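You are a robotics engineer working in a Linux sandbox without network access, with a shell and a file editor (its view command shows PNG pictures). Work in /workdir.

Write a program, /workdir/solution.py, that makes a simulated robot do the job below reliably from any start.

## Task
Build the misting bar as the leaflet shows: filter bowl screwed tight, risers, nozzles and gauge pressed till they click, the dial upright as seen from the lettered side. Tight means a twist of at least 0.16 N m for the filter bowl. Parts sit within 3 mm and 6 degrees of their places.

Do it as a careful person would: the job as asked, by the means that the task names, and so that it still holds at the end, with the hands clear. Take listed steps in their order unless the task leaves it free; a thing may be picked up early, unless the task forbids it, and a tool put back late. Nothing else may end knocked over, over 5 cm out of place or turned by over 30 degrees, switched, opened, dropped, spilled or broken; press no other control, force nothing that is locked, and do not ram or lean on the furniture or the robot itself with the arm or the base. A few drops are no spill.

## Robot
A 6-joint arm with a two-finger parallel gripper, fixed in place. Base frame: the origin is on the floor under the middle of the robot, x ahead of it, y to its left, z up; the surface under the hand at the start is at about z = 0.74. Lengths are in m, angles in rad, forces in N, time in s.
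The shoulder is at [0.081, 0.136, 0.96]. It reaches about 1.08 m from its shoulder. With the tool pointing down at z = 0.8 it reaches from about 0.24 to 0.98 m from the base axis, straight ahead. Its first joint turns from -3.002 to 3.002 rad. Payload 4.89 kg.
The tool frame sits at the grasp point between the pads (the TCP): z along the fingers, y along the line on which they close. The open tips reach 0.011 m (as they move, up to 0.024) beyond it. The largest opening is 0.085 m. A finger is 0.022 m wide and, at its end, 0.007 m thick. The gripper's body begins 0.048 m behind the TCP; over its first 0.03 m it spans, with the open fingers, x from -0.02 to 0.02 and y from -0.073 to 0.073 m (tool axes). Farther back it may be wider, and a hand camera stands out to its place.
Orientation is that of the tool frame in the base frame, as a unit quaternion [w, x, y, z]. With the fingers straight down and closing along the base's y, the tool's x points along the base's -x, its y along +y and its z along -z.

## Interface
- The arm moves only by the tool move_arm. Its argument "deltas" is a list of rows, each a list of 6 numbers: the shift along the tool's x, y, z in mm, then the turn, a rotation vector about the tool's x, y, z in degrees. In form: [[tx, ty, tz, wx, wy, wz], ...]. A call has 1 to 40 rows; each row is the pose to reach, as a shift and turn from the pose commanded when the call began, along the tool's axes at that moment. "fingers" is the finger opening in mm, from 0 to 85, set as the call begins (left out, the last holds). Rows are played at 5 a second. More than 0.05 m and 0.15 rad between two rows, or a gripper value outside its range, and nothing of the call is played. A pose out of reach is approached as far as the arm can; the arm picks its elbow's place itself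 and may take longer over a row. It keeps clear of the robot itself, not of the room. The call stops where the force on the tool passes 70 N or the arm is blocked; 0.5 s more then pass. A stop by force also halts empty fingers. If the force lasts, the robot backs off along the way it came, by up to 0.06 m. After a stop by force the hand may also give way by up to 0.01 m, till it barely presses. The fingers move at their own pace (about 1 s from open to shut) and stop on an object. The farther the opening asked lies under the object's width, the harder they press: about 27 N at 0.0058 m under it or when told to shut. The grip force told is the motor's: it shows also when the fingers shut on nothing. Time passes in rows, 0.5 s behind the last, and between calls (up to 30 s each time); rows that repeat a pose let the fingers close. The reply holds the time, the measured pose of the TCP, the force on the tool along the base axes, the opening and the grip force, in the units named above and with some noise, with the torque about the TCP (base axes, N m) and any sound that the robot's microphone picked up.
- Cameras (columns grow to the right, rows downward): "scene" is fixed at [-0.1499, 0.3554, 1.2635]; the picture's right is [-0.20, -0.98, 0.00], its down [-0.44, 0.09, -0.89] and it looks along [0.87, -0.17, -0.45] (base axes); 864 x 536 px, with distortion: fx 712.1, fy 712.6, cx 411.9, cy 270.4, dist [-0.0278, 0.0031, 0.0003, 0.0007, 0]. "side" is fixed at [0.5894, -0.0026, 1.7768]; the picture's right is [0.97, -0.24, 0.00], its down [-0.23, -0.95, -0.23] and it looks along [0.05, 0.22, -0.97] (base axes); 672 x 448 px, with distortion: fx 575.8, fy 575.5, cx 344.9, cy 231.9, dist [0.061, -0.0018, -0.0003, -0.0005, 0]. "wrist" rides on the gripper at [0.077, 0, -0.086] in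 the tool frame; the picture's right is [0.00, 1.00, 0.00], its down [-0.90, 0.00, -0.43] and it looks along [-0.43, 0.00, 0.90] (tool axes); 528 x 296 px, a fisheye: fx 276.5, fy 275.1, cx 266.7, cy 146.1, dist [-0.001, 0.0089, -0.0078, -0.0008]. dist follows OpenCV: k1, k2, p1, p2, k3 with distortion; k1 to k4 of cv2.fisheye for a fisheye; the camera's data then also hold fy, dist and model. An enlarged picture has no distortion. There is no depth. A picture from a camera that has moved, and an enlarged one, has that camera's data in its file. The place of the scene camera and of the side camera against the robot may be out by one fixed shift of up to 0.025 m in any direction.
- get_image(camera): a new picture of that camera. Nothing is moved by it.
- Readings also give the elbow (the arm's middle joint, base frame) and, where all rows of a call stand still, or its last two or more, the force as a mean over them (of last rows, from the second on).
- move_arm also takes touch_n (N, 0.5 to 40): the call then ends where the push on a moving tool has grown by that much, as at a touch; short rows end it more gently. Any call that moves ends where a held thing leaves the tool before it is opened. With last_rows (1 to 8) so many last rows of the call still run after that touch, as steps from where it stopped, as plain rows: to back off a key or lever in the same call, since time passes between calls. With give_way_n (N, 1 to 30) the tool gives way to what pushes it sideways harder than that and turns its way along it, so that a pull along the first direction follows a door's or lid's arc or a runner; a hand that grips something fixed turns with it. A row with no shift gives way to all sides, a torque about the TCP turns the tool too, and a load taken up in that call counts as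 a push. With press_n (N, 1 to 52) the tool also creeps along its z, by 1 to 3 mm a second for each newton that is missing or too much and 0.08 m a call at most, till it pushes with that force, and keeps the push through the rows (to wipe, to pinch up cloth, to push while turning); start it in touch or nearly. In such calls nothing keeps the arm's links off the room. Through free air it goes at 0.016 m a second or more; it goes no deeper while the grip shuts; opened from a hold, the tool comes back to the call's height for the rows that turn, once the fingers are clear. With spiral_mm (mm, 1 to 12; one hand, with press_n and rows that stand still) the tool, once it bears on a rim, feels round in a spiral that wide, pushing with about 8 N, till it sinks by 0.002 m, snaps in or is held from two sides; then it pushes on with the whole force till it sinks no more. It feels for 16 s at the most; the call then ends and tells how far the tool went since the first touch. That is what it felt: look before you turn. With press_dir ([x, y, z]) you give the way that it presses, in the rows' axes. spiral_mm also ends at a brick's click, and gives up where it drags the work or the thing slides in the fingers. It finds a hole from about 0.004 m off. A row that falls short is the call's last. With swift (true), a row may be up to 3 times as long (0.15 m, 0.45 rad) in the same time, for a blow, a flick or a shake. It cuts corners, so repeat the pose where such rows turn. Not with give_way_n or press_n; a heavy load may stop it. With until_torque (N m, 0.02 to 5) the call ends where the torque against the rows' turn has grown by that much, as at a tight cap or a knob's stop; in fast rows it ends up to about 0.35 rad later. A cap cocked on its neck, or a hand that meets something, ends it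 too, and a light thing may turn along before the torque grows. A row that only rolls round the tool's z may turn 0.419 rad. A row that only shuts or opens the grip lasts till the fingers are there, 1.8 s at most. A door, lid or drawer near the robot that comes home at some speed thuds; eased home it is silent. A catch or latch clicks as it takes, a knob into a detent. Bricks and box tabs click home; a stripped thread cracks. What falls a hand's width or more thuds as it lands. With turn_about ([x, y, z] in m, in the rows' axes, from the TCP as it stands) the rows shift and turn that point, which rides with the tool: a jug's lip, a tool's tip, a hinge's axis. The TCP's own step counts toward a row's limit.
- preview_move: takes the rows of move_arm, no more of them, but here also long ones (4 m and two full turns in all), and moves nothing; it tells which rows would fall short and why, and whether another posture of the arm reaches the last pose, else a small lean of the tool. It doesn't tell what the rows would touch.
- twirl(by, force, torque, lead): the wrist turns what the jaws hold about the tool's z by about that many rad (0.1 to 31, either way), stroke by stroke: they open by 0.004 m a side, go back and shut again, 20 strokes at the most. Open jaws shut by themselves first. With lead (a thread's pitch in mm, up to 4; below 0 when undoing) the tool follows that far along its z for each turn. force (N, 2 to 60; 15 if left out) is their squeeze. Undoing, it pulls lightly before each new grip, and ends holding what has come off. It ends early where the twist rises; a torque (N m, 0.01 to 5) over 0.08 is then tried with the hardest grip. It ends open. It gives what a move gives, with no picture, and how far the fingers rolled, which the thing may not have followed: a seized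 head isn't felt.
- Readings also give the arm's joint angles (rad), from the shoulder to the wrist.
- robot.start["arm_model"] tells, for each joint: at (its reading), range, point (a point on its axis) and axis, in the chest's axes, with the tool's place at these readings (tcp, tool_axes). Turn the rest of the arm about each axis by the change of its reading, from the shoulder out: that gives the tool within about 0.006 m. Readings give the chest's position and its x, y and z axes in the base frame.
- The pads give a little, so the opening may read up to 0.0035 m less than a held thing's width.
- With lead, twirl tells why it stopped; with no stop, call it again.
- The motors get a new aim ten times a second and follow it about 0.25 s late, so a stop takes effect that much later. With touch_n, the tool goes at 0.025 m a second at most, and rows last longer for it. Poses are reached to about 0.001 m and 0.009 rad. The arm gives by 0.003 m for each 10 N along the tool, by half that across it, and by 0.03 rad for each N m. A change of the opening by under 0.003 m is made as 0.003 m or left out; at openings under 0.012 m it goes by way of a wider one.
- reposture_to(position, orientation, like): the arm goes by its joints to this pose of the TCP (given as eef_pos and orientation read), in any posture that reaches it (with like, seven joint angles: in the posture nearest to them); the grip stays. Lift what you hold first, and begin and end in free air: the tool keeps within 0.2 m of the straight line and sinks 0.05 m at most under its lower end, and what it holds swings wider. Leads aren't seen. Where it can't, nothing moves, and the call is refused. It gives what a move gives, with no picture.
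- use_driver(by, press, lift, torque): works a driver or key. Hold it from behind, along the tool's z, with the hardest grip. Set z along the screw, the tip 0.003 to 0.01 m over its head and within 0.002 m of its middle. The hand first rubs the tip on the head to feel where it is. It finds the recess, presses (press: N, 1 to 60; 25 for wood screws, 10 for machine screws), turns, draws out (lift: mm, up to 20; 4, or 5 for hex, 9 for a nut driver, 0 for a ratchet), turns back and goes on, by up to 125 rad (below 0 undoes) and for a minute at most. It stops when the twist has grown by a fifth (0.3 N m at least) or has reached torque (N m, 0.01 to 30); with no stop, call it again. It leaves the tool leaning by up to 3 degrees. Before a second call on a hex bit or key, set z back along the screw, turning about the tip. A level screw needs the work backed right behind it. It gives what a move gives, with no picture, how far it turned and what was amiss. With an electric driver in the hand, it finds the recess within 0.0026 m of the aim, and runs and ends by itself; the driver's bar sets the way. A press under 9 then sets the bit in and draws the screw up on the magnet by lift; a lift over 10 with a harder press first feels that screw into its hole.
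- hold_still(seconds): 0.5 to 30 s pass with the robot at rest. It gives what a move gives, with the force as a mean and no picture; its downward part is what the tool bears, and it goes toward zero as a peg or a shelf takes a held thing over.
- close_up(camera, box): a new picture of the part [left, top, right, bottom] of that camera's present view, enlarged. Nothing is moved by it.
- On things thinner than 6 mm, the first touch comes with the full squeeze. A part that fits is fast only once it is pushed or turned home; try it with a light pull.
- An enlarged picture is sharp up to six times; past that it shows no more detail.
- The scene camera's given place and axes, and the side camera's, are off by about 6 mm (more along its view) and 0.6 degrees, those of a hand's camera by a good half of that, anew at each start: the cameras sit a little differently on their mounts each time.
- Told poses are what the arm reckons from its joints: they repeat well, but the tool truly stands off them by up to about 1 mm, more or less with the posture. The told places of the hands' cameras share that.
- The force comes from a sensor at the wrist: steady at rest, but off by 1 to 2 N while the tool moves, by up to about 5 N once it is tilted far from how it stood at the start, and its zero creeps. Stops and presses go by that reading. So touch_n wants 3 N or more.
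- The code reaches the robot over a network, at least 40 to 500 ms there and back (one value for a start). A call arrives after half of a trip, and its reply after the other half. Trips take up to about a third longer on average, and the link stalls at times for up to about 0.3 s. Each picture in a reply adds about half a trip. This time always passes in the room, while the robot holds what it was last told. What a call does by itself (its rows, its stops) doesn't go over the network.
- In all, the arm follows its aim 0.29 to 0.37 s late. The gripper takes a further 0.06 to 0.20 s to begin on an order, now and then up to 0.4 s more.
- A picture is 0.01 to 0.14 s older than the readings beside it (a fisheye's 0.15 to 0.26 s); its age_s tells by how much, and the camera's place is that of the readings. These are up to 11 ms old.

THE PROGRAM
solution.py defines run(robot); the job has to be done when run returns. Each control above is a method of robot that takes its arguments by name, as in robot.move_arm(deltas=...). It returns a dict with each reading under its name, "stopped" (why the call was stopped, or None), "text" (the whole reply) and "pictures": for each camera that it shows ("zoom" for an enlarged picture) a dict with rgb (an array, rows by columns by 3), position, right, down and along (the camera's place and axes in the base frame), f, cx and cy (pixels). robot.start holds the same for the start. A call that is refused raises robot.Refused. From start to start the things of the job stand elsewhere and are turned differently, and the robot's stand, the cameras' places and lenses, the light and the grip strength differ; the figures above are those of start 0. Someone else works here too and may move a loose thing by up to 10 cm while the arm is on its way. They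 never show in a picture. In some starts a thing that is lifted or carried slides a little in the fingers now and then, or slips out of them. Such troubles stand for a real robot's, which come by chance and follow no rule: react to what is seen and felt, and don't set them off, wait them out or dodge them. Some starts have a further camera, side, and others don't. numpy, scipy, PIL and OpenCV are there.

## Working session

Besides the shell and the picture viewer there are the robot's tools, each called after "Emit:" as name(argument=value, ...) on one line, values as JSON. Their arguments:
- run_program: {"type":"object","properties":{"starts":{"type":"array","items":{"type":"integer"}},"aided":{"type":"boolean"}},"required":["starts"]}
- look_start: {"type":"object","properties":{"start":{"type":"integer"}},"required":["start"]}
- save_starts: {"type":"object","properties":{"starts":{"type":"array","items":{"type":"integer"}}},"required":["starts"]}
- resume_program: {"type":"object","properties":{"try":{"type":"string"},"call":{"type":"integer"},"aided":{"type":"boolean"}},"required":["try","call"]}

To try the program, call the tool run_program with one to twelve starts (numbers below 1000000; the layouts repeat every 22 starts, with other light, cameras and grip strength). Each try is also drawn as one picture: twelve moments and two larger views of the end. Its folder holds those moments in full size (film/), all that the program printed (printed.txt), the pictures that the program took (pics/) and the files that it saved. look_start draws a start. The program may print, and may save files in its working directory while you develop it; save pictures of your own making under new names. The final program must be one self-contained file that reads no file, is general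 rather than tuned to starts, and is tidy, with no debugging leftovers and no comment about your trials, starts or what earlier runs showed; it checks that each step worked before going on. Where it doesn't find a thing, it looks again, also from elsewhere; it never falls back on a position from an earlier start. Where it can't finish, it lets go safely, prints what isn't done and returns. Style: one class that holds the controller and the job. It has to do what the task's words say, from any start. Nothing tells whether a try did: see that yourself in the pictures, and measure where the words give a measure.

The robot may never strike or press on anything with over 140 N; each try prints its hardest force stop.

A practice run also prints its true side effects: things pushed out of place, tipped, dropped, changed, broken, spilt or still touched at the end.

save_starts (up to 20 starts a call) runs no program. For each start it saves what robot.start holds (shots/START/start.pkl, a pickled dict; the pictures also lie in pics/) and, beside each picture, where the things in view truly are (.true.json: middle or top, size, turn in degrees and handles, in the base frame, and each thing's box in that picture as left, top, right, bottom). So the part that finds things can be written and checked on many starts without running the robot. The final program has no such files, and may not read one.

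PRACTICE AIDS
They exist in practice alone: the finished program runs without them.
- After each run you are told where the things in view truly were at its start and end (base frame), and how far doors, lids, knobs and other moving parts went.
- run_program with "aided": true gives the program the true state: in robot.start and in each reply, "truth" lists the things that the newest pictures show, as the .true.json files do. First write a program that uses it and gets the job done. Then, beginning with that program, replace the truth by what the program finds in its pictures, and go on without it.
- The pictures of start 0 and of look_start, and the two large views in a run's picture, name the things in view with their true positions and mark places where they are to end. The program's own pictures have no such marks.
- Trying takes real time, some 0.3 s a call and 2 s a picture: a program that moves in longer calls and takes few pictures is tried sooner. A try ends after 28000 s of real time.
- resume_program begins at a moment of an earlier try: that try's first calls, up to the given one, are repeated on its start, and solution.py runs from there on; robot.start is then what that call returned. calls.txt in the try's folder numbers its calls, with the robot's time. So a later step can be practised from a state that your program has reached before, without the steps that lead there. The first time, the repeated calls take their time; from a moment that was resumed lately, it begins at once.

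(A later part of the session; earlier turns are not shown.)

```bash
cd /workdir; sed -n 420,860p core.py
```

```text
            p = self.links(path[::2]).p
            wanted = np.minimum(gaps[0] + 0.2 * np.linalg.norm(p - p[0], axis=1),
                                gaps[-1] + 0.2 * np.linalg.norm(p - p[-1], axis=1))
            spare = np.min(worth(gaps) - worth(np.minimum(wanted, 0.02 if self.held else 0.03)))
            spare -= 0.006 * sum(np.abs(path - stop).max(axis=1).min() < 0.05 for stop in self.stops)
            if spare > best:
                best, best_path = spare, path
            if spare > -0.001:
                break
        if best < -0.012:
            return False
        if self.follow(best_path, **({} if self.held else {"fingers": width / MM})):
            return True
        self.stops.append(self.q)
        self.follow(self.between([self.q, *best_path[np.abs(best_path - self.q).sum(axis=1).argmin()::-1][:25]]))
        return False

    # ---- pictures ----

    def develop(self, shot, wood=None):
        """Turns a camera's reply into a picture with colour classes, which are taken relative to the table top."""
        logs = np.log(cv2.GaussianBlur(shot["rgb"].astype(np.float32), (0, 0), 0.7) + 12)
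        tint, light = logs[..., :2] - logs[..., 1:], logs.mean(axis=2)
        if wood is None:
            bright = tint[light >= np.percentile(light, 35)]
            warmth = bright.sum(axis=1)
            wood = np.median(bright[warmth >= np.percentile(warmth, [12, 97]).mean()], axis=0)
        u, v = np.moveaxis(tint - wood.astype(np.float32), 2, 0)
        woody = (np.abs(u - 0.02) < 0.08) & (np.abs(v - 0.03) < 0.13)
        light = light - np.percentile(light[woody] if woody.mean() > 0.03 else light, 60)
        pale = (np.abs(u + 0.13) < 0.13) & (np.abs(v + 0.25) < 0.15)
        # Upright faces are darker and warmer than level ones, being lit by the table.
        shaded, greenness = (light < -0.35) & (light > -1.3), v - 1.9 * u
        classes = sum(bit * test.astype(np.uint16) for bit, test in (
            (WOOD, woody & (light > -0.8)), (DIM, (np.abs(u) < 0.17) & (np.abs(v) < 0.25) & (light < -0.3)),
            (LIGHT, pale & (light > -0.15)), (GREY, pale & (light > -0.9) & (light < 0.1)),
            (DARK, (np.abs(u + 0.08) < 0.2) & (np.abs(v + 0.12) < 0.25) & (light < -0.7)),
            (FADED, woody & (u + v < -0.06) & (light < 0)), (RED, (u > 0.2) & (v < 0.5 * u - 0.08)),
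            (GREEN, (u < -0.18) & (v > -0.1) | shaded & (u < -0.03) & (v > 0.05) & (greenness > 0.25)),
            (BLUE, (v < -0.38) & (u + v < -0.56) | shaded & (v < -0.2) & (u < 0.1) & (greenness < -0.13)),
            (YELLOW, (v > 0.28) & (u > -0.18) & (u < 0.4 * v + 0.03)),
            (ORANGE, (u > 0.15) & (v > 0.5 * u - 0.17) & (v < 2.2 * u))))
        left, _, right = np.linalg.svd([shot["right"], shot["down"], shot["along"]])
        return Record(position=np.array(shot["position"]), axes=left @ right, f=shot["f"], wood=wood,
                      centre=np.array([shot["cx"], shot["cy"]]), classes=classes.astype(np.uint16),
                      tones=np.dstack([0.6 * light, u, v]), near=np.full(u.shape, np.inf, np.float32), blurred={})

    def mask_hand(self, picture):
        """Notes how far from the lens the hand is in each pixel that it covers."""
        spheres = self.hand_spheres(self.width)
        spheres = spheres[spheres[:, 2] > -0.07]
        eye, axes = self.camera(picture)
        seen = (self.p + spheres[:, :3] @ self.R.T - eye) @ axes.T
        for k in np.argsort(-seen[:, 2]):
            pixel = seen[k, :2] / seen[k, 2] * picture.f + picture.centre
            size = (spheres[k, 3] + 0.001) * picture.f * np.linalg.norm(seen[k]) / seen[k, 2] ** 2
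            cv2.circle(picture.near, tuple(pixel.astype(int).tolist()), int(size), float(seen[k, 2]), -1)

    def camera(self, picture, mount=None):
        """Where the lens was and how it was turned, corrected for the way it sits on its mount."""
        mount = self.mount if mount is None else mount
        return picture.position + mount[:3] @ picture.axes, turn(mount[3:]) @ picture.axes

    def project(self, picture, points, mount=None):
        eye, axes = self.camera(picture, mount)
        seen = (points - eye) @ axes.T
        depth = np.maximum(seen[..., 2], 0.001)
        return seen[..., :2] / depth[..., None] * picture.f + picture.centre, depth

    def rays(self, picture, pixels):
        eye, axes = self.camera(picture)
        flat = (pixels - picture.centre) / picture.f
        return eye, unit(np.column_stack([flat, np.ones(len(flat))]) @ axes)

    def lookup(self, picture, points, layer):
        """A layer's values where the points appear, and whether they are in view and not behind the hand."""
        pixels, depth = self.project(picture, points)
        size = np.array(layer.shape[1::-1]) - 1
        column, row = np.moveaxis(np.clip(np.rint(pixels), 0, size).astype(int), -1, 0)
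        inside = np.all((pixels >= 0) & (pixels <= size), axis=-1)
        return layer[row, column], inside & (depth < picture.near[row, column] + 0.002)

    def covered(self, picture, boxes, parts):
        """The pixels in which these things appear, with a margin."""
        corners = np.mgrid[-1:2:2, -1:2:2, -1:2:2].reshape(3, -1).T
        hulls = [box.middle + corners * box.half @ box.axes.T for box in boxes]
        hulls += [self.samples(part, picture.position)[:, :3] for part in parts]
        mask = np.zeros(picture.near.shape, np.uint8)
        for pixels, depth in (self.project(picture, points) for points in hulls):
            if depth.min() > 0.05:
                outline = cv2.convexHull(pixels.astype(np.int32))
                cv2.polylines(cv2.fillConvexPoly(mask, outline, 1), [outline], True, 1, 9)
        return mask > 0

    def blobs(self, picture, paint):
        """Middles and areas, in pixels, of the patches of the given colours; dark ones are parted from the manifold."""
        mask = (picture.classes & paint > 0) & np.isinf(picture.near)
        mask = (mask & ~self.covered(picture, self.body, []) if paint & DARK else mask).astype(np.uint8)
        if paint == ORANGE:
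            mask = cv2.morphologyEx(mask, cv2.MORPH_CLOSE, np.ones((int(picture.f / 25),) * 2))
        _, _, sizes, middles = cv2.connectedComponentsWithStats(cv2.morphologyEx(mask, cv2.MORPH_OPEN, np.ones((3, 3))))
        return middles[1:], sizes[1:, cv2.CC_STAT_AREA]

    # ---- fitting shapes to pictures ----

    @staticmethod
    def depth_in(part, points):
        """How far points lie inside the part, across its axis; negative outside."""
        offset = points - part.foot
        height = offset @ part.axis
        wall = np.interp(height, part.shape.h + np.arange(len(part.shape.h)) * 1e-9, part.shape.r, -1, -1)
        return wall - np.linalg.norm(offset - height[..., None] * part.axis, axis=-1)

    @staticmethod
    def samples(part, eye):
        """Rows of a point, a contour direction and a colour: the part's rims, its outlines from the eye, its skin."""
        h, r, paint = part.shape.h, part.shape.r, part.shape.paint
        rise = (eye - part.foot) @ part.axis
        toward = eye - part.foot - rise * part.axis
        far = np.linalg.norm(toward) + 1e-9
        toward, aside = toward / far, np.cross(part.axis, toward / far)
        rows = []

        def add(height, radius, angle, sweep=0.0, climb=0.0, flare=0.0, colour=0):
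            height, radius, angle = (v.reshape(-1, 1) for v in np.broadcast_arrays(height, radius, angle))
            out = np.cos(angle) * toward + np.sin(angle) * aside
            run = sweep * (np.cos(angle) * aside - np.sin(angle) * toward) + climb * part.axis + flare * out
            rows.append(np.hstack([part.foot + height * part.axis + radius * out, run, colour + 0 * angle]))

        for k in range(len(h) - 1):
            band, flare = h[k + 1] - h[k], r[k + 1] - r[k]
            if r[k] > 0:
                add(h[k], r[k], np.linspace(0, 2 * np.pi, int(np.clip(r[k] / MM * 4, 12, 48)), endpoint=False), 1.0)
            cosine = (r[k] + flare / max(band, 1e-9) * (rise - h[k])) / far
            if band > 2.5 * MM and abs(cosine) < 1:
                share = np.linspace(0, 1, int(min(band / MM / 1.5, 24)) + 2)[1:-1, None]
                add(h[k] + share * band, r[k] + share * flare, np.arccos(cosine) * np.array([-1, 1]), 0, band, flare)
            if paint[k + 1] and np.hypot(band, flare) > 2.5 * MM:
                share = np.linspace(0, 1, int(np.hypot(band, flare) / MM / 8) + 3)[1:-1, None]
                spread = np.linspace(-1, 1, 5) * (0.8 if band > abs(flare) else 2.5)
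                add(h[k] + share * band, r[k] + share * flare, spread, colour=paint[k + 1])
        return np.vstack(rows)

    def sketch(self, parts, picture):
        """What the picture should show of the parts: contour points with their normals, and coloured skin points."""
        eye, visible = self.camera(picture)[0], []
        for part in parts:
            rows = self.samples(part, eye)
            rows = rows[self.lookup(picture, rows[:, :3], picture.near)[1]]
            sight = rows[:, None, :3] + unit(eye - rows[:, None, :3]) * np.geomspace(0.5 * MM, 0.1, 20)[:, None]
            seen = np.all(self.depth_in(part, sight) < 0.1 * MM, axis=1)
            seen[seen] = np.all(self.solids(sight[seen, 5:], parts) > -0.7 * MM, axis=1)
            seen &= rows[:, 2] > TABLE_Z - 2.5 * MM
            visible.append(rows[seen])
        rows = np.vstack(visible)
        rim, skin = rows[rows[:, 6] == 0], rows[rows[:, 6] > 0]
        if len(rim) < 12:
            return None
        pixels, depth = self.project(picture, rim[:, :3])
        along = unit(self.project(picture, rim[:, :3] + MM * unit(rim[:, 3:6]))[0] - pixels + 1e-9)
        return Record(points=rim[:, :3], pixels=pixels, along=along, normal=along[:, ::-1] * [1, -1],
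                      scale=np.mean(depth) / picture.f, skin=self.project(picture, skin[:, :3])[0],
                      paint=skin[:, 6].astype(np.uint16))

    @staticmethod
    def read(layer, pixels, how=cv2.INTER_LINEAR):
        return cv2.remap(layer, pixels.astype(np.float32), None, how, borderMode=cv2.BORDER_REPLICATE)

    def align(self, picture, sketch, slack):
        """The shift, in pixels and within the slack, at which the sketch suits the picture best, and how well."""
        step = max(int(round(0.8 * MM / sketch.scale)), 1)
        if step not in picture.blurred:
            picture.blurred[step] = cv2.GaussianBlur(picture.tones, (0, 0), 0.5 * step)
        count = int(slack / sketch.scale / step)
        shifts = step * np.mgrid[-count:count + 1, -count:count + 1].reshape(2, -1).T
        spots, stride = sketch.pixels[::2, None] + shifts, step * sketch.normal[::2, None]
        contrast = self.read(picture.blurred[step], spots + stride) - self.read(picture.blurred[step], spots - stride)
        edges = np.tanh(np.linalg.norm(contrast, axis=2) / 0.15).mean(axis=0)
        colours = 0.5
        if len(sketch.skin):
            classes = self.read(picture.classes, sketch.skin[:, None] + shifts, cv2.INTER_NEAREST)
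            colours = np.mean(classes & sketch.paint[:, None] > 0, axis=0)
        score = edges * (0.2 + 0.8 * colours)
        return shifts[np.argmax(score)], score.max()

    def edges(self, picture, sketch, shift, reach):
        """For each contour point, the pixel of the nearest strong edge and that edge's weight."""
        window = max(reach / sketch.scale, 1.5)
        steps = np.arange(-int(2 * window) - 6, int(2 * window) + 7) / 2
        spots = (sketch.pixels + shift)[:, None] + steps[:, None] * sketch.normal[:, None]
        strip = sum(self.read(picture.tones, spots + aside * sketch.along[:, None]) for aside in (-1.5, 0, 1.5)) / 3
        slope = np.linalg.norm(ndimage.gaussian_filter1d(strip, 1.6, axis=1, order=1), axis=2)
        before, here, after, steps = slope[:, :-2], slope[:, 1:-1], slope[:, 2:], steps[1:-1]
        peaks = (here >= np.maximum(before, after)) & (np.abs(steps) <= window)
        merit = peaks * np.sqrt(here) * np.exp(-0.5 * (steps / window) ** 2)
        best = np.arange(len(merit)), np.argmax(merit, axis=1)
        fine = (after[best] - before[best]) / np.maximum(4 * here[best] - 2 * before[best] - 2 * after[best], 1e-6)
        offset = steps[best[1]] + np.clip(fine, -0.5, 0.5) / 2
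        weight = np.clip(here[best] * max(0.4 * MM / sketch.scale, 1) / 0.012 - 0.3, 0, 1) * peaks[best]
        return sketch.pixels + shift + offset[:, None] * sketch.normal, weight

    def fit(self, parts, pictures, spread, slack, frame=np.eye(3), mount_spread=(), pivot=None):
        """Moves the parts as one until their contours lie on the pictures' edges; returns how well they then suit.

        spread holds the expected error of three shifts and three turns along the frame's axes. With mount_spread, the
        camera's mount is adjusted too.
        """
        pivot = np.mean([middle(part) for part in parts], axis=0) if pivot is None else pivot
        scale = np.r_[spread, mount_spread]
        total = np.zeros(len(scale))

        def moved(points, change):
            return pivot + frame @ change[:3] + (points - pivot) @ turn(frame @ change[3:6]).T

        for free, reach in ((slack, 2 * MM), (slack / 3, 1.5 * MM), (0, 1.2 * MM), (0, 0.8 * MM), (0, 0.6 * MM)):
            misses, slopes, weights = [], [], []
            for picture in pictures:
                sketch = self.sketch(parts, picture)
                if sketch is None:
                    continue
                found, weight = self.edges(picture, sketch, self.align(picture, sketch, free)[0] if free else 0, reach)
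                noise = np.hypot(0.15 * MM / sketch.scale, 0.3)
                trials = np.array([dot(self.project(picture, moved(sketch.points, change), self.mount + np.resize(
                    change[6:], 6))[0] - found, sketch.normal) / noise
                    for change in np.vstack([0 * scale, 1e-5 * np.eye(len(scale))])])
                misses.append(trials[0])
                slopes.append((trials[1:] - trials[0]).T / 1e-5 * scale)
                weights.append(weight * min(25 / len(weight), 1))
            if not misses:
                return 0.0
            miss, slope, weight = map(np.concatenate, (misses, slopes, weights))
            step = np.zeros(len(scale))
            for limit in (40, 15, 8, 5, 3.5, 3) if free else (4, 3, 2.5, 2.5):
                trust = weight / (1 + ((miss + slope @ step) / limit) ** 2) ** 2
                step = -np.linalg.solve(slope.T * trust @ slope + np.eye(len(scale)), slope.T @ (trust * miss) + total)
            total, step = total + step, step * scale
            for part in parts:
                part.foot, part.axis = moved(part.foot, step), turn(frame @ step[3:6]) @ part.axis
            pivot = pivot + frame @ step[:3]
            self.mount = self.mount + np.resize(step[6:], 6)
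        return self.suits(parts, pictures, 0)

    def suits(self, parts, pictures, slack):
        """How well the parts, as they are placed, suit the pictures that show them: from 0 to 1."""
        sketches = [(picture, self.sketch(parts, picture)) for picture in pictures]
        scores = [(self.align(picture, sketch, slack)[1], len(sketch.points)) for picture, sketch in sketches if sketch]
        return sum(score * count for score, count in scores) / (sum(count for _, count in scores) + 10)

    def photo(self, target, radius):
        """An enlarged picture from the hand camera that shows a ball about the target."""
        seen = LENS_AXES @ ((target - self.p) @ self.R - LENS)
        aside = np.hypot(seen[0], seen[1]) + 1e-9
        centre = seen[:2] / aside * np.arctan2(aside, seen[2]) * self.lens["f"] + [self.lens["cx"], self.lens["cy"]]
        size = np.array(self.lens["rgb"].shape[1::-1])
        half = max(np.arctan2(radius, np.linalg.norm(seen)) * self.lens["f"], 40)
        centre = np.clip(centre, 10, size - 10)
        box = np.r_[np.maximum(centre - half, 0), np.minimum(centre + half, size)]
        shot = self.call("close_up", camera="wrist", box=[int(v) for v in box])["pictures"]["zoom"]
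        picture = self.develop(shot, self.wood)
        self.mask_hand(picture)
        return picture

    def viewpoint(self, target, distance, direction, roll=None):
        """Moves the camera to look at the target from as near the given direction as it can."""
        grid = np.meshgrid(np.radians([0, 15, 30, 45]), np.radians(np.arange(0, 360, 30)),
                           np.radians(np.arange(0, 360, 30)), [1.0, 1.2])
        tilt, azimuth, yaw, stretch = (g.ravel() for g in grid)
        R = turn(tilt[:, None] * heading(azimuth)) @ turn(yaw[:, None] * UP) @ np.diag([-1.0, 1.0, -1.0])
        sight = R @ unit(np.array([-0.3, 0.0, 1.0]))
        q = self.postures(target - distance * stretch[:, None] * sight - R @ LENS, R)
        cost = np.arccos(np.clip(-sight @ unit(direction), -1, 1)) + (stretch - 1) + 0.03 * np.abs(q - self.q).sum(1)
        if roll is not None:
            cost += 0.3 * np.abs(q[:, 5] - roll)
        cost[self.clearance(q, OPEN) < 0.016] = np.inf
        return any(np.isfinite(cost[k]) and self.travel(q[k], OPEN) for k in np.argsort(cost)[:3])

    def sidestep(self, distance, width):
        """Moves the hand a little up and aside, for a second view; True if it did."""
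        shifts = np.array([(0, 1, 0), (0, -1, 0), (1, 0, 0), (-1, 0, 0)]) @ self.R.T * [1, 1, 0] * distance + 0.02 * UP
        q = self.postures(self.p + shifts, np.repeat(self.R[None], len(shifts), 0))
        best = np.argmax(self.clearance(q, width, [self.held], 0.015, bool(self.held)) - 0.0001 * np.arange(len(q)))
        return np.all(np.isfinite(q[best])) and self.travel(q[best], width)

    # ---- finding the bench ----

    def bench(self, x, y, z=0.0):
        """A point of the bench's frame in the base frame."""
        return self.origin + np.stack(np.broadcast_arrays(x, y, z), -1) @ self.axes.T

    def spot_manifold(self, picture):
        """Looks for the row of brass ports on its grey plate; returns a score from 0 to 1, the origin and the axes."""
        eye, rays = self.rays(picture, np.argwhere(picture.classes & YELLOW)[:, ::-1])
        rays = rays[rays[:, 2] < -0.1]
        if not len(rays):
            return 0.0, self.origin, self.axes
        brass = eye + rays * (TABLE_Z + BAR_TOP + 0.010 - eye[2]) / rays[:, 2:]
        brass = np.unique(np.round(brass / 0.006), axis=0) * [0.006, 0.006, 0] + TABLE_Z * UP
        brass = brass[::len(brass) // 500 + 1]
        angles = np.radians(np.arange(0, 360, 2))
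        origins = brass[:, None, None] - PORTS[:, None, None] * heading(angles)
        origins, angles = origins.reshape(-1, 3), np.resize(angles, origins.size // 3)
        scores = np.ones(len(origins))
        for paint, floor, marks in (
                (NEUTRAL, 0.1, [(x, y, 0.008) for x in np.linspace(-0.175, 0.16, 4) for y in (-0.038, 0.038)]),
                (WOOD, 0.2, [(x, y, 0.0) for x in np.linspace(-0.175, 0.16, 8) for y in (-0.057, 0.057)]),
                (YELLOW, 0.3, [(x + side, side, 0.046) for x in PORTS for side in (-0.005, 0.005)]),
                (DARK, 0.2, [(SPIGOT + x, y, 0.042) for x in (-0.008, 0.008) for y in (-0.008, 0.008)]),
                (WOOD, 0.4, [(x, y, 0.0) for x in (-0.2, -0.22) for y in (-0.035, 0, 0.035)])):
            x, y, z = np.array(marks).T[:, :, None, None]
            points = origins + x * heading(angles) + y * heading(angles + np.pi / 2) + z * UP
            classes, seen = self.lookup(picture, points, picture.classes)
            scores *= floor + (1 - floor) * np.mean(seen & (classes & paint > 0), axis=0)
            best = np.argsort(-scores)[:len(scores) // 4 + 1]
            origins, angles, scores = origins[best], angles[best], scores[best]
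        return scores[0], origins[0], turn(angles[0] * UP)

    def flatten(self, picture, layer, height, cell=CELL):
        """A layer of the picture as a map of the bench, for what lies at the given height."""
        eye, axes = self.camera(picture)
        lens = np.array([[picture.f, 0, picture.centre[0]], [0, picture.f, picture.centre[1]], [0, 0, 1]])
        plane = np.column_stack([cell * self.axes[:, :2], self.bench(*MAP_CORNER, height) - eye])
        size = [round(side / cell) for side in MAP_SIZE]
        return cv2.warpPerspective(layer, lens @ axes @ plane, size, flags=cv2.INTER_NEAREST | cv2.WARP_INVERSE_MAP)

    def place_manifold(self, origin, axes):
        """Takes this as the manifold's pose and moves along all that belongs on it, and the map until that is drawn."""
        for part in sum(self.steps, [part for part in self.parts if part.seated]):
            part.foot = origin + axes @ ((part.foot - self.bar.origin) @ self.bar.axes)
        self.bar = Record(origin=origin, axes=axes)
        self.body = [Record(middle=origin + axes @ (low + high) / 2, half=(high - low) / 2, axes=axes)
                     for low, high in BODY]
        self.fittings = [piece("port", origin + axes @ [x, 0, BAR_TOP]) for x in PORTS]
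        self.fittings.append(piece("spigot", origin + axes @ [SPIGOT, 0, BAR_TOP]))
        if self.distances is None:
            self.origin, self.axes = origin, axes

    def register(self, pictures, slack, mount_spread=(), lift=MM):
        """Fits the manifold's pose to the pictures; returns how well it then suits them, with all that is on it."""
        spread = [slack, slack, lift, 0.0003, 0.0003, 4 * slack]
        self.fit(self.fittings, pictures, spread, slack, mount_spread=mount_spread)
        along = self.fittings[-1].foot - self.fittings[0].foot
        axes = turn(np.arctan2(along[1], along[0]) * UP)
        self.place_manifold(self.fittings[2].foot - axes @ [PORTS[2], 0, BAR_TOP], axes)
        return self.suits(self.fittings + [part for part in self.parts if part.seated], pictures, 0)

    def find_racks(self, pictures):
        """Finds the racks, which lie along the manifold, by their edges and by being redder than the table."""
        sums = 0.0
        for picture in pictures:
            wooden = (picture.classes & WOOD > 0) & np.isinf(picture.near)
            redness = picture.tones[..., 1] - 0.4 * picture.tones[..., 2]
            layers = self.flatten(picture, np.dstack([wooden, redness, picture.tones[..., 0]]), RACK_TOP, MM)
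            wooden, redness, light = cv2.split(layers)
            slopes = [np.tanh(np.abs(cv2.Sobel(light, -1, *way, ksize=5)) / 2) for way in ((1, 0), (0, 1))]
            sums = sums + np.dstack([wooden, np.clip(redness / 0.03, 0, 1), *slopes]) * wooden[..., None]
        redness, ends, sides = cv2.split(sums[..., 1:] / np.maximum(sums[..., :1], 2))
        self.racks = []
        for length, width in RACKS:
            end, side = cv2.blur(ends, (1, width)), cv2.blur(sides, (length, 1))
            score = (cv2.blur(redness, (length, width)) * np.roll(end, length // 2, 1) * np.roll(end, -length // 2, 1)
                     * np.roll(side, width // 2, 0) * np.roll(side, -width // 2, 0))
            row, column = np.unravel_index(score.argmax(), score.shape)
            if score[row, column] > 0.06:
                redness[row - width:row + width, column - length // 2:column + length // 2] = 0
                centre = self.bench(*(MAP_CORNER + MM * np.array([column, row])), RACK_TOP / 2)
                self.racks.append(Record(middle=centre, half=np.r_[length * MM, width * MM, RACK_TOP] / 2,
                                         axes=self.axes))

    # ---- finding the parts ----

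    def sightings(self, pictures, paint, form, height):
        """Points where patches of this colour, the size of the shape at this height, are seen from several sides."""
        radius, views = form.bands[2, np.searchsorted(form.bands[0], height) - 1], []
        for picture in pictures:
            middles, areas = self.blobs(picture, paint)
            eye, rays = self.rays(picture, middles)
            areas = areas * ((eye[2] - self.origin[2]) / picture.f / rays[:, 2]) ** 2 / radius
            keep = (rays[:, 2] < -0.3) & (areas > 0.8 * radius) & (areas < 3 * form.length + 5 * radius)
            if keep.any():
                views.append((eye, rays[keep]))
        if not views:
            return []
        heights = self.origin[2] + np.arange(2, 170, 2) * MM
        points = np.vstack([eye + rays[:, None] * ((heights - eye[2]) / rays[:, 2:])[..., None] for eye, rays in views])
        votes = 0.0
        for eye, rays in views:
            miss = dot(points - eye, points - eye) - ((points - eye) @ rays.T).max(axis=2) ** 2
            votes = votes + np.exp(-miss / (0.002 + 0.1 * form.length) ** 2)
        points, votes = points[np.arange(len(points)), votes.argmax(axis=1)], votes.max(axis=1)
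        share = votes / np.maximum(sum(self.lookup(picture, points, picture.near)[1] for picture in pictures), 2)
        found = []
        for k in np.argsort(-votes):
            if votes[k] > 1.4 and share[k] > 0.25 and all(np.linalg.norm(points[k] - p) > 0.015 for p in found):
                found.append(points[k])
        return found

    def recognise(self, name, point, height, pictures):
        """The part in the pose that suits the pictures best, with this height of its axis near the point."""
        pictures = [picture for picture in pictures if self.lookup(picture, point, picture.near)[1]]

        def best_of(trials, count):
            for trial in trials:
                trial.foot[2] += max(self.origin[2] - underside(trial), 0)
            for few, keep in ((pictures[::len(pictures) // 2 + 1], 8), (pictures, count)):
                trials = sorted(trials, key=lambda trial: -self.suits([trial], few, 0.004))[:keep]
            for trial in trials:
                trial.score = self.fit([trial], pictures, [0.005] * 3 + [0.15] * 3, 0.004)
            return max(trials, key=self.credit)

        standing = [piece(name, np.r_[point[:2], self.origin[2] + z]) for z in (0, RACK_TOP - STEM)]
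        standing += [piece(name, point - height * axis, axis) for axis in (UP, -UP)]
        lying = [piece(name, point - height * axis, axis) for pitch in SHAPES[name].pitches
                 for axis in np.cos(pitch) * heading(np.radians(np.arange(0, 360, 20))) + np.sin(pitch) * UP]
        part = max(best_of(standing, 2), best_of(lying, 3), key=self.credit)
        if abs(part.axis[2]) < 0.95 and middle(part)[2] > self.origin[2] + part.shape.radius + 0.003:
            way = unit(part.axis * [1, 1, 0])
            leaning = [unit(sign * way + slope * UP) for sign in (1, -1) for slope in (-0.9, -0.5, -0.2, 0.2, 0.5, 0.9)]
            trials = [piece(name, middle(part) - axis * part.shape.length / 2, axis) for axis in leaning]
            part = max(part, best_of(trials, 3), key=self.credit)
        if name == "cartridge" and part.axis[2] < 0:
            part.foot, part.axis = part.foot + part.axis * part.shape.length, -part.axis
        return part

    def credit(self, part):
        """How well a fitted pose suits the pictures; zero if it floats or shares its place with something else."""
        skin = self.samples(part, part.foot + UP)[:, :3]
        clearance = underside(part) - self.origin[2]
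        lowest = part.shape.entry + 0.003 if part.axis[2] > 0.9 else 0.002
        core = part.foot + np.linspace(lowest, part.shape.length - 0.002, 8)[:, None] * part.axis
        support = self.solids(skin, [part] + [other for other in self.parts if not other.seated], 0.01).min()
        possible = -0.004 < clearance and min(support, clearance) < 0.006 and self.solids(core, [part]).min() > -0.0005
        return part.score * possible

    def plausible(self, part):
        return self.credit(part) > 0.4

    def promise(self, part):
        """A part's score, less something for each time that a close look at that spot has found nothing."""
        return part.score - 0.2 * sum(np.linalg.norm(middle(part) - spot) < 0.012 for spot in self.empty_spots)

    def find_parts(self, names, pictures):
```

```bash
cd /workdir; sed -n 860,1300p core.py
```

```text
    def find_parts(self, names, pictures):
        """Adds to the known parts those of the given names that the pictures show; a name may come more than once."""
        for name in dict.fromkeys(names):
            found = []
            for paint, height in SHAPES[name].keys:
                for point in self.sightings(pictures, paint, SHAPES[name], height * MM):
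                    if sum(self.promise(part) > 0.65 for part in found) >= names.count(name):
                        break
                    taken = any(self.gap_to(part, point) < 0.002 and part.score > 0.6 for part in found)
                    if not taken and self.solids(point) > 0.001 and not self.on_map(self.clutter, point):
                        found += filter(self.plausible, [self.recognise(name, point, height * MM, pictures)])
            found.sort(key=self.promise, reverse=True)
            for _ in range(names.count(name)):
                found = [part for part in found if self.plausible(part)]
                self.parts, found = self.parts + found[:1], found[1:]

    # ---- mapping what else is in the way ----

    def on_map(self, layer, points):
        cells = np.rint((((points - self.origin) @ self.axes)[..., :2] - MAP_CORNER) / CELL).astype(int)
        column, row = np.moveaxis(np.clip(cells, 0, [len(MAP_X) - 1, len(MAP_Y) - 1]), -1, 0)
        return layer[row, column]

    def hidden(self, pictures, heights):
        """For each height, the cells that no picture sees through to the bare table or to a known thing."""
        hidden = np.ones((len(heights), len(MAP_Y), len(MAP_X)), bool)
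        for picture in pictures:
            bare = (picture.classes & WOOD > 0) & (picture.tones[..., 1] + picture.tones[..., 2] > -0.07)
            bare &= picture.tones[..., 0] > -0.35
            bare |= self.covered(picture, self.body + self.racks, self.fittings + self.parts)
            bare = cv2.erode((bare & np.isinf(picture.near)).astype(np.uint8), np.ones((3, 3)))
            bare = cv2.morphologyEx(bare, cv2.MORPH_OPEN, np.ones((9, 9)))
            hidden &= [self.flatten(picture, bare, height) == 0 for height in heights]
        return hidden

    def find_clutter(self, pictures):
        """Marks the cells that lie off the table or under big things such as the leaflet."""
        hidden = self.hidden(pictures, [0.0])[0]
        self.clutter = cv2.morphologyEx(hidden.astype(np.uint8), cv2.MORPH_OPEN, np.ones((17, 17))) > 0
        self.table_end = MAP_X[np.sum(~hidden, axis=0) * CELL > 0.15].max()
        self.table_front = MAP_Y[np.sum(~hidden, axis=1) * CELL > 0.25].min()

    def map_obstacles(self, pictures):
        """Works out the distance to everything on the table that is neither the manifold, a rack nor a part."""
        x, y = np.meshgrid(MAP_X, MAP_Y)
        heights = np.arange(0, CLUTTER_TOP, 2 * CELL)
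        blocked = self.hidden(pictures, heights) & (y > self.table_front + 0.015) & (x < self.table_end - 0.015)
        footprint = ndimage.binary_opening(blocked[0] & blocked[1], np.ones((5, 5)))
        near = ndimage.distance_transform_edt(~footprint) * CELL < 0.045
        for level, height in enumerate(heights):
            blocked[level] &= near if height < 0.14 else blocked[level - 1]
        # The leaflet stands behind the manifold and leans back from its lower edge.
        labels = ndimage.label(self.clutter & (y > 0.04) & (y < 0.3) & (x < self.table_end - 0.015))[0]
        behind = labels[(labels > 0) & (np.abs(x) < 0.2)]
        if len(behind) * CELL ** 2 > 0.005:
            leaflet = labels == np.bincount(behind).argmax()
            columns = leaflet.any(axis=0)
            edge = MAP_Y[leaflet.argmax(axis=0)]
            slope, offset = stats.theilslopes(edge[columns], MAP_X[columns], method="joint")[:2]
            above = heights[:, None, None] > 0.012 + LEAFLET_SLOPE * (y - offset - slope * x)
            blocked &= ~(above & (ndimage.distance_transform_edt(~leaflet) * CELL < 0.05))
        blocked = ndimage.binary_opening(blocked, np.ones((1, 2, 2)))[:, ::2, ::2]
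        self.distances = ndimage.distance_transform_edt(~blocked).astype(np.float32) * 2 * CELL - CELL

    # ---- surveying ----

    def unfold(self):
        """Brings an arm that starts folded over backwards into the kind of posture that all planning is made for."""
        if np.abs(self.joints(self.p[None], self.R[None])[0] - self.q).max() < 0.2:
            return
        pan = np.clip(np.arctan2(self.p[1], self.p[0]), -1.0, 1.0)
        q = np.array([pan, 0.0, 1.4, 1.4, np.pi / 2, pan])
        arm = self.links(q[None])
        self.note(self.call("reposture_to", position=arm.p[0].tolist(), like=np.insert(q, 2, 0.0).tolist(),
                            orientation=np.roll(Rotation.from_matrix(arm.R[0]).as_quat(), 1).tolist()))
        self.aim = self.p, self.R
        if np.abs(self.q - q).max() > 0.2:
            raise RuntimeError("the arm cannot unfold")

    def fixed_views(self):
        """Pictures from the cameras in the room, and then from the hand as it turns on the spot."""
        for camera, shot in self.robot.start["pictures"].items():
            if camera != "wrist":
                box = [0, 0, *shot["rgb"].shape[1::-1]]
                yield self.develop(self.call("close_up", camera=camera, box=box)["pictures"]["zoom"])
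        for roll in (0.0, -1.4, -2.8, 1.4, 2.8):
            self.follow(self.between([self.q, np.r_[self.q[:5], roll]]), fingers=OPEN / MM)
            yield self.photo(self.p + self.R @ [0, 0, 0.3], 0.5)

    def find_manifold(self):
        """Spots the manifold from afar and makes sure of it from above; returns that picture."""
        self.shift(max(TABLE_Z + 0.34 - self.p[2], 0) * UP, 0.04)
        for picture in self.fixed_views():
            for _ in range(3):
                score, origin, axes = self.spot_manifold(picture)
                if score < 0.17:
                    break
                self.place_manifold(origin, axes)
                if np.isfinite(picture.near).any() and score > 0.28 and self.register([picture], 0.012) > 0.2:
                    return picture
                self.viewpoint(self.origin, 0.46, self.axes @ [0, -0.5, 1], 0.0)
                picture = self.photo(self.origin, 0.36)
        raise RuntimeError("the manifold is nowhere to be seen")

    def sweep(self):
        """Looks at the whole bench from many sides; yields each picture."""
        for (x, y), lean, roll in SURVEY:
            if self.viewpoint(self.bench(x, y), 0.46, self.axes @ np.r_[lean, 1], roll):
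                yield self.photo(self.bench(x, y), 0.30)

    def survey(self):
        """Learns where the manifold, the racks, the parts and all else stand, and how the hand camera sits."""
        views, close_ups = [self.find_manifold()], []
        self.wood = views[0].wood
        self.find_clutter(views)
        for view in self.sweep():
            views.append(view)
            if len(views) < 4:
                self.find_clutter(views)
            ports = min(self.bench(np.array([-0.1, 0.09]), 0, BAR_TOP), key=lambda p: np.linalg.norm(p - self.p))
            if 2 < len(views) < 10:
                close_ups.append(self.photo(ports, 0.09))
        if self.register(views + close_ups, 0.014, [0.003] * 3 + [0.006] * 3) < 0.3:
            raise RuntimeError("the manifold cannot be measured")
        self.find_racks(views)
        self.find_clutter(views)
        self.find_parts(KIT, views)
        self.map_obstacles(views)

    def remeasure(self):
        """Measures the manifold anew: it stands loose on the table, and work on it can shift it."""
        before, self.disturbed = self.bar, False
        for slack in (0.005, 0.014):
            spot, direction = self.fittings[2].foot, self.bar.axes @ [0, -0.5, 1]
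            pictures = [self.photo(spot, 0.14) for roll in (-1.5, 1.5) if self.viewpoint(spot, 0.3, direction, roll)]
            if self.register(pictures, slack, lift=0.01 * MM) > 0.4:
                return
            self.place_manifold(before.origin, before.axes)
            self.viewpoint(before.origin, 0.46, direction, 0.0)
            score, origin, axes = self.spot_manifold(self.photo(before.origin, 0.36))
            if score > 0.1:
                self.place_manifold(np.r_[origin[:2], before.origin[2]], axes)
        self.place_manifold(before.origin, before.axes)

    def forget(self, part):
        """Drops a part from the known ones, and notes where to look for it."""
        self.parts = [other for other in self.parts if other is not part]
        self.last_seen = np.r_[middle(part)[:2], self.origin[2]]
        self.held = None if part is self.held else self.held

    @contextmanager
    def without(self, part, *stand_ins):
        """Leaves a part out of the known ones for a while."""
        known, self.parts = self.parts, [other for other in self.parts if other is not part] + list(stand_ins)
        try:
            yield
        finally:
            self.parts = known

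    def loose(self, name):
        return [part for part in self.parts if part.name == name and not part.seated]

    def take_stock(self, pictures):
        """Forgets loose parts that the pictures no longer show in their places, and looks for all that are missing."""
        for part in [part for part in self.parts if not part.seated or part.name == "strainer"
                     and self.solids(middle(part) + 0.02 * UP) > 0]:
            showing = [picture for picture in pictures if self.lookup(picture, middle(part), picture.near)[1]]
            if len(showing) > 1 and self.suits([part], showing, 0.002) < 0.35:
                self.forget(part)
        missing = list(KIT)
        for part in self.parts:
            missing.remove(part.name)
        self.find_parts(missing, pictures)

    def locate(self, name):
        """A loose part of this name. Where a part has gone missing, it looks there first, and then everywhere."""
        if self.last_seen is not None:
            spot, self.last_seen, pictures = self.last_seen, None, []
            for lean in ((0, -0.7), (0.5, 0.2), (-0.5, 0.2), (0, 0)):
                if self.viewpoint(spot, 0.34, self.axes @ np.r_[lean, 1]):
                    pictures.append(self.photo(spot, 0.19))
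            self.take_stock(pictures)
            self.last_seen = None
        if not self.loose(name):
            self.take_stock(list(self.sweep()))
        if not self.loose(name):
            raise RuntimeError("it is nowhere to be seen")
        return max(self.loose(name), key=self.promise)

    def settled(self, part, pictures):
        """The part fitted as resting on the table alone, if that suits the pictures about as well; else as it is."""
        pitch = min([np.pi / 2, -np.pi / 2, *part.shape.pitches], key=lambda slope: abs(np.sin(slope) - part.axis[2]))
        axis = np.cos(pitch) * unit(part.axis * [1, 1, 0] + 1e-9) + np.sin(pitch) * UP
        rest = piece(part.name, middle(part) - axis * part.shape.length / 2, axis)
        if axis @ part.axis < np.cos(0.2) or abs(underside(rest) - self.origin[2]) > 0.003:
            return part
        rest.foot[2] += self.origin[2] - underside(rest)
        rest.score = self.fit([rest], pictures, [0.003, 0.003, 0.0002, 0.001, 0.001, 0.1], 0.003)
        if abs(pitch) < 1:
            rest.foot[2] += TABLE_Z - underside(rest)
        return rest if rest.score > part.score - 0.07 else part

    def measure(self, part, pictures):
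        """The pose, near the part's supposed one but turned in any way, that close pictures show."""
        found, height = piece(part.name, part.foot, part.axis), part.shape.keys[0][1] * MM
        found.score = self.fit([found], pictures, [0.004] * 3 + [0.1] * 3, 0.008)
        for _ in range(3):
            found = max(found, self.recognise(part.name, found.foot + height * found.axis, height, pictures),
                        key=lambda trial: self.credit(trial) + 0.03 * trial.axis[2])
            if not 0.3 < found.score < 0.6:
                break
        return self.settled(found, pictures)

    def study(self, part, first=None):
        """Measures a part anew, in any pose, from here and from a little aside; returns the pictures."""
        radius = part.shape.length / 2 + 0.02
        pictures = [first or self.photo(middle(part), radius)]
        if self.sidestep(0.045, OPEN):
            pictures.append(self.photo(middle(part), radius))
        with self.without(part):
            found = self.measure(part, pictures)
            present = self.credit(found) and min(self.suits([found], [picture], 0) for picture in pictures) > 0.4
        if not present:
            self.forget(part)
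            self.empty_spots.append(middle(part))
            raise RuntimeError("it is not where it was")
        part.foot, part.axis, part.score = found.foot, found.axis, found.score
        return pictures

    # ---- planning grasps ----

    def grasps(self, form):
        """Ways to hold a shape across its axis: its foot and axis in the tool frame, and how firm the hold is."""
        grid = np.meshgrid(np.radians(np.arange(-165, 181, 15)), np.array([-7.5, -4, 0, 4, 7.5]) * MM,
                           np.array([0.5, 2, 3.5, 5, 6.5, 8, 10, 13, 18]) * MM, form.grips)
        angle, aside, deep, grip = (g.ravel() for g in grid)
        axis = np.stack([np.sin(angle), 0 * angle, -np.cos(angle)], -1)
        foot = np.stack([aside, 0 * aside, self.tip(form.girth) - deep], -1) - grip[:, None] * axis
        heights = np.arange(0.25, form.length / MM, 0.5) * MM
        line = foot[:, None] + heights[:, None] * axis[:, None]
        back = self.tip(form.girth) - line[..., 2]
        on_pad = np.minimum.reduce([0.011 - np.abs(line[..., 0]), back, 0.037 - back])
        excess = np.interp(heights, form.h, form.r) - form.girth / 2
        contact = np.sum(np.clip(on_pad / 0.005, 0, 1) * (np.abs(excess) < 0.3 * MM), axis=1) * 0.5 * MM
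        keep = (contact > 2 * MM) & ~np.any((on_pad > -0.003) & (excess > 0.3 * MM), axis=1)
        keep &= (grip == form.grips[0]) | (aside == 0) & (np.abs(axis[:, 0]) > 0.6)
        firm = np.sqrt(np.minimum(contact / min(contact.max(), 0.02), 1)) - 8 * np.abs(aside)
        firm -= 2 * np.abs(deep - 0.013) + 0.3 * (grip != form.grips[0])
        if form is SHAPES["gauge"]:
            firm -= 0.4 * ~self.faces_lens(axis)
        central = (aside == 0) & (deep > 0.009)
        return Record(foot=foot[keep], axis=axis[keep], firm=firm[keep], central=central[keep])

    @staticmethod
    def faces_lens(axis):
        """Whether the hand camera can see the top of a part that is held with this axis in the tool frame."""
        return axis @ unit(LENS) > 0.4

    def poses(self, grasps, foot, axis):
        """Tool poses for each grasp, at each azimuth about the axis, of a part that is placed thus."""
        first = across(axis)[0] if abs(axis[2]) < 0.9 else unit(np.cross(axis, np.cross(self.R[:, 1], axis)))
        y = turn(AZIMUTHS[:, None] * axis) @ first
        world = np.stack([np.cross(y, axis), y, 0 * y + axis], -1)
        inner = np.reshape(grasps.axis, (-1, 3))
        y = unit([0, 1, 0] - inner * inner[:, 1:2])
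        R = world @ np.stack([np.cross(y, inner), y, inner], -2)[:, None]
        return foot - (R @ np.reshape(grasps.foot, (-1, 1, 3, 1)))[..., 0], R

    @staticmethod
    def uprightness(R):
        """Zero for a tool that points straight down, less as it leans, and minus infinity where it leans too far."""
        return np.where(R[..., 2, 2] < -0.2, -0.3 * np.arccos(np.clip(-R[..., 2, 2], -1, 1)) ** 2, -np.inf)

    def ease(self, p, R, part, opening, rise, placed=True):
        """How well tool poses suit closing on the part, and rising from there: 0 at best, minus infinity at worst."""
        size, p, R = p.shape[:-1], p.reshape(-1, 3), R.reshape(-1, 3, 3)
        ease, closed = self.uprightness(R), min(part.shape.girth, opening)
        lowest = p[:, 2] + R[:, 2, 2] * self.tip(closed) - np.abs(R[:, 2, :2]) @ [0.011, closed / 2 + 0.007]
        ease[lowest < TABLE_Z] = -np.inf
        rows = np.flatnonzero(np.isfinite(ease))
        low, high = self.postures(p[rows], R[rows]), self.postures(p[rows] + rise * UP, R[rows])
        gap = np.where(np.abs(high - low).sum(axis=1) < 2, 1.0, -1.0)
        for q, width, skip in ((low, opening, [] if placed else [part]), (low, closed, [part]),
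                               ((low + high) / 2, opening, [part]), (high, opening, [part])):
            good = gap > 0.8 * MM
            if good.any():
                gap[good] = np.minimum(gap[good], self.clearance(q[good], width, skip, 0.005))
        strain = np.maximum(0.6 - high[:, 2], 0) + np.maximum(np.abs(low[:, 4] - 1.5) - 0.8, 0)
        strain += 0.3 * sum(np.abs(high - q).max(axis=1) < 0.3 for q in self.dead_ends)
        cost = 1.2 * (1 - gap / 0.005) ** 2 + strain + 0.02 * np.abs(high - self.q).sum(axis=1)
        ease[rows] -= np.where(gap > 0.8 * MM, cost, np.inf)
        return ease.reshape(size)

    def rests(self, part):
        """Poses in which the part could lie in the open; those with its top toward the robot come first."""
        spots = self.bench(*np.meshgrid(MAP_X[::4], MAP_Y[MAP_Y > self.table_front + 0.07][::4])).reshape(-1, 3)
        free = np.minimum.reduce([self.solids(spots + 0.01 * UP, [part], 0.08), self.room(spots + 0.01 * UP),
                                  self.room(spots + 0.1 * UP) - 0.06])
        merit = free - 0.15 * np.abs(np.linalg.norm((spots - SHOULDER)[:, :2], axis=1) - 0.62)
        merit -= 0.02 * np.linalg.norm(spots - part.foot, axis=1)
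        places = []
        for _ in range(3):
            places.append(np.r_[spots[np.argmax(merit), :2], TABLE_Z + part.shape.radius])
            merit[np.linalg.norm(spots - places[-1], axis=1) < 0.1] = -np.inf
        rests = []
        for angles in ([0], [50, -50], [100, -100], [180]):
            for place in places:
                axes = heading(np.arctan2(*(SHOULDER - place)[1::-1]) + np.radians(angles))
                rests += [piece(part.name, place - axis * part.shape.length / 2, axis) for axis in axes]
        return rests

    def leaning(self, rest, pitch):
        """A pose with one end raised from a lying one, so that a part which is let go in it falls into the other."""
        axis = np.cos(pitch) * rest.axis + np.sin(pitch) * UP
        part = piece(rest.name, rest.foot + (rest.axis - axis) * rest.shape.length * (pitch < 0), axis)
        part.foot[2] += self.origin[2] - underside(part)
        return part

    def choose(self, part, goal, least=-np.inf, lift=MM):
        """The best grasp that takes the part to this height over the goal, if there is one of the least merit."""
        grasps, best = self.grasps(part.shape), None
        p, R = self.poses(grasps, part.foot, part.axis)
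        goal_p, goal_R = self.poses(grasps, goal.foot + lift * UP, goal.axis)
        bound = grasps.firm + self.uprightness(R).max(axis=1) + self.uprightness(goal_R).max(axis=1)
        for spare, handicap in ((0.014, 0.0), (0.008, 0.1)):
            opening = 2 * part.shape.radius + spare
            for rows in np.array_split(np.argsort(-bound), 16):
                rows = rows[bound[rows] - handicap > least + 0.15]
                if not len(rows):
                    break
                lifting = self.ease(p[rows], R[rows], part, opening, HOVER)
                merit = grasps.firm[rows] + lifting.max(axis=1) - handicap
                good = merit > least
                merit[good] += self.ease(goal_p[rows[good]], goal_R[rows[good]], part, part.shape.girth + 0.01,
                                         part.shape.entry + 0.02, False).max(axis=1)
                if merit.max() > least:
                    least, pose = merit.max(), (rows[np.argmax(merit)], np.argmax(lifting[np.argmax(merit)]))
                    best = Record(p=p[pose], R=R[pose], opening=opening, merit=least, goal=goal)
        return best

    def plan(self, part, goal):
        """A grasp that takes the part to its goal, or else to a rest from which it can be taken better; or None."""
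        best = self.choose(part, goal)
        least = best.merit if best else -np.inf
        if least > -0.3:
            return best
        for rest in self.rests(part):
            there = self.choose(part, self.leaning(rest, -0.42 * (part.axis[2] < -0.7)), least + 0.3, 0.006)
            if there:
                with self.without(part, rest):
                    onward = self.choose(rest, goal, least + 0.3)
                merit = min(there.merit, onward.merit) - 0.3 if onward else min(there.merit, 0) - 1.5
                if merit > least:
                    best, least = there, merit
                if onward and onward.merit > min(there.merit, -0.3):
                    break
        return best

    # ---- handling ----

    def go(self, p, R, width):
        """Travels to a tool pose; one that cannot be reached is avoided from then on."""
        q = self.postures(p[None], R[None])[0]
        if not (np.all(np.isfinite(q)) and self.travel(q, width)):
            self.dead_ends.append(q)
            raise RuntimeError("the way is blocked")

    def shift(self, offset, step=0.015, **options):
        return self.play(*self.line(self.aim[0] + offset, self.aim[1], step), **options)

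    def wait(self, rows=1, **options):
        return self.play(*(np.repeat(pose[None], rows, 0) for pose in self.aim), **options)

    def over(self, p, R):
        """The lowest point well over a tool pose at which the hand has room to open wide."""
        points = p + np.r_[HOVER:0.17:0.02, 0.04, 0.02, 0.0][:, None] * UP
        q = self.postures(points, np.repeat(R[None], len(points), 0))
        return points[np.argmax(self.clearance(q, OPEN, [self.held], 0.01))]

    def rise(self):
        """Lifts the hand straight up into free air."""
        self.play(*self.line(self.over(*self.aim), self.aim[1], 0.015))

    def zero_load(self):
        self.tare, self.load = self.tare + self.load, np.zeros(6)

    def unload(self):
        """Backs off by as much as the arm has given under its load."""
        for least in (4, 7, 7):
            force = self.load[:3] @ self.R
            if np.linalg.norm(force) > least:
                self.shift(self.R @ (force * [0.2, 0.2, 0.4]) * MM, 0.01)

    def clasp(self, part, p, R, opening):
        """Comes down on the part from above with the fingers open, and closes them on it."""
        self.go(p + HOVER * UP, R, opening)
        self.zero_load()
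        if not self.play(*self.line(p, R, 0.005), touch_n=6):
            if self.p[2] - p[2] > 0.003:
                raise RuntimeError("the fingers met something")
            self.shift(0.001 * UP)
        self.close(part, opening)

    def close(self, part, opening):
        self.wait(fingers=0)
        if not -0.0035 < self.width - part.shape.girth < 0.001:
            self.wait(2)
        if not -0.0035 < self.width - part.shape.girth < 0.001:
            self.wait(fingers=opening / MM)
            raise RuntimeError("the fingers did not close on it")
        self.take_up(part, part)

    def take_up(self, part, seen):
        """Notes that the part is in the fingers, in the pose that was seen but centred between them."""
        axis, pinch = unit(seen.axis @ self.R * [1, 0, 1]), nearest(seen, self.p + 0.01 * self.R[:, 2])
        foot = (pinch - self.p) @ self.R * [1, 0, 1] - (pinch - seen.foot) @ seen.axis * axis
        self.held, self.grip = part, Record(foot=foot, axis=axis)
        part.foot, part.axis = self.p + self.R @ foot, self.R @ axis

    def lift(self):
        """Lifts what is in the fingers, gently at first; lets go of it if it turns out to be fast on something."""
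        p = self.aim[0] + LIFT * np.linspace(0.2, 1, 10)[:, None] ** 2 * UP
        if not self.play(p, np.repeat(self.aim[1][None], len(p), 0), touch_n=8):
            self.disturbed = True
            self.release()
            raise RuntimeError("it does not come away")

    def release(self):
        """Lets go without pushing or pulling, and lifts the hand clear."""
        self.unload()
        part, self.held = self.held, None
        self.wait(fingers=(part.shape.girth + 0.01) / MM)
        self.rise()

    def way_out(self, part):
        """The side to which a lying part has to roll the least before it is easy to grasp, or else has most room."""
        best, best_way = -np.inf, None
        for way in np.array([[1], [-1]]) * across(part.axis)[0]:
            for distance in (0.01, 0.02, 0.035, 0.05, 0.07):
                moved = piece(part.name, part.foot + distance * way, part.axis)
                skin = self.samples(moved, middle(moved) + UP)[:, :3]
```

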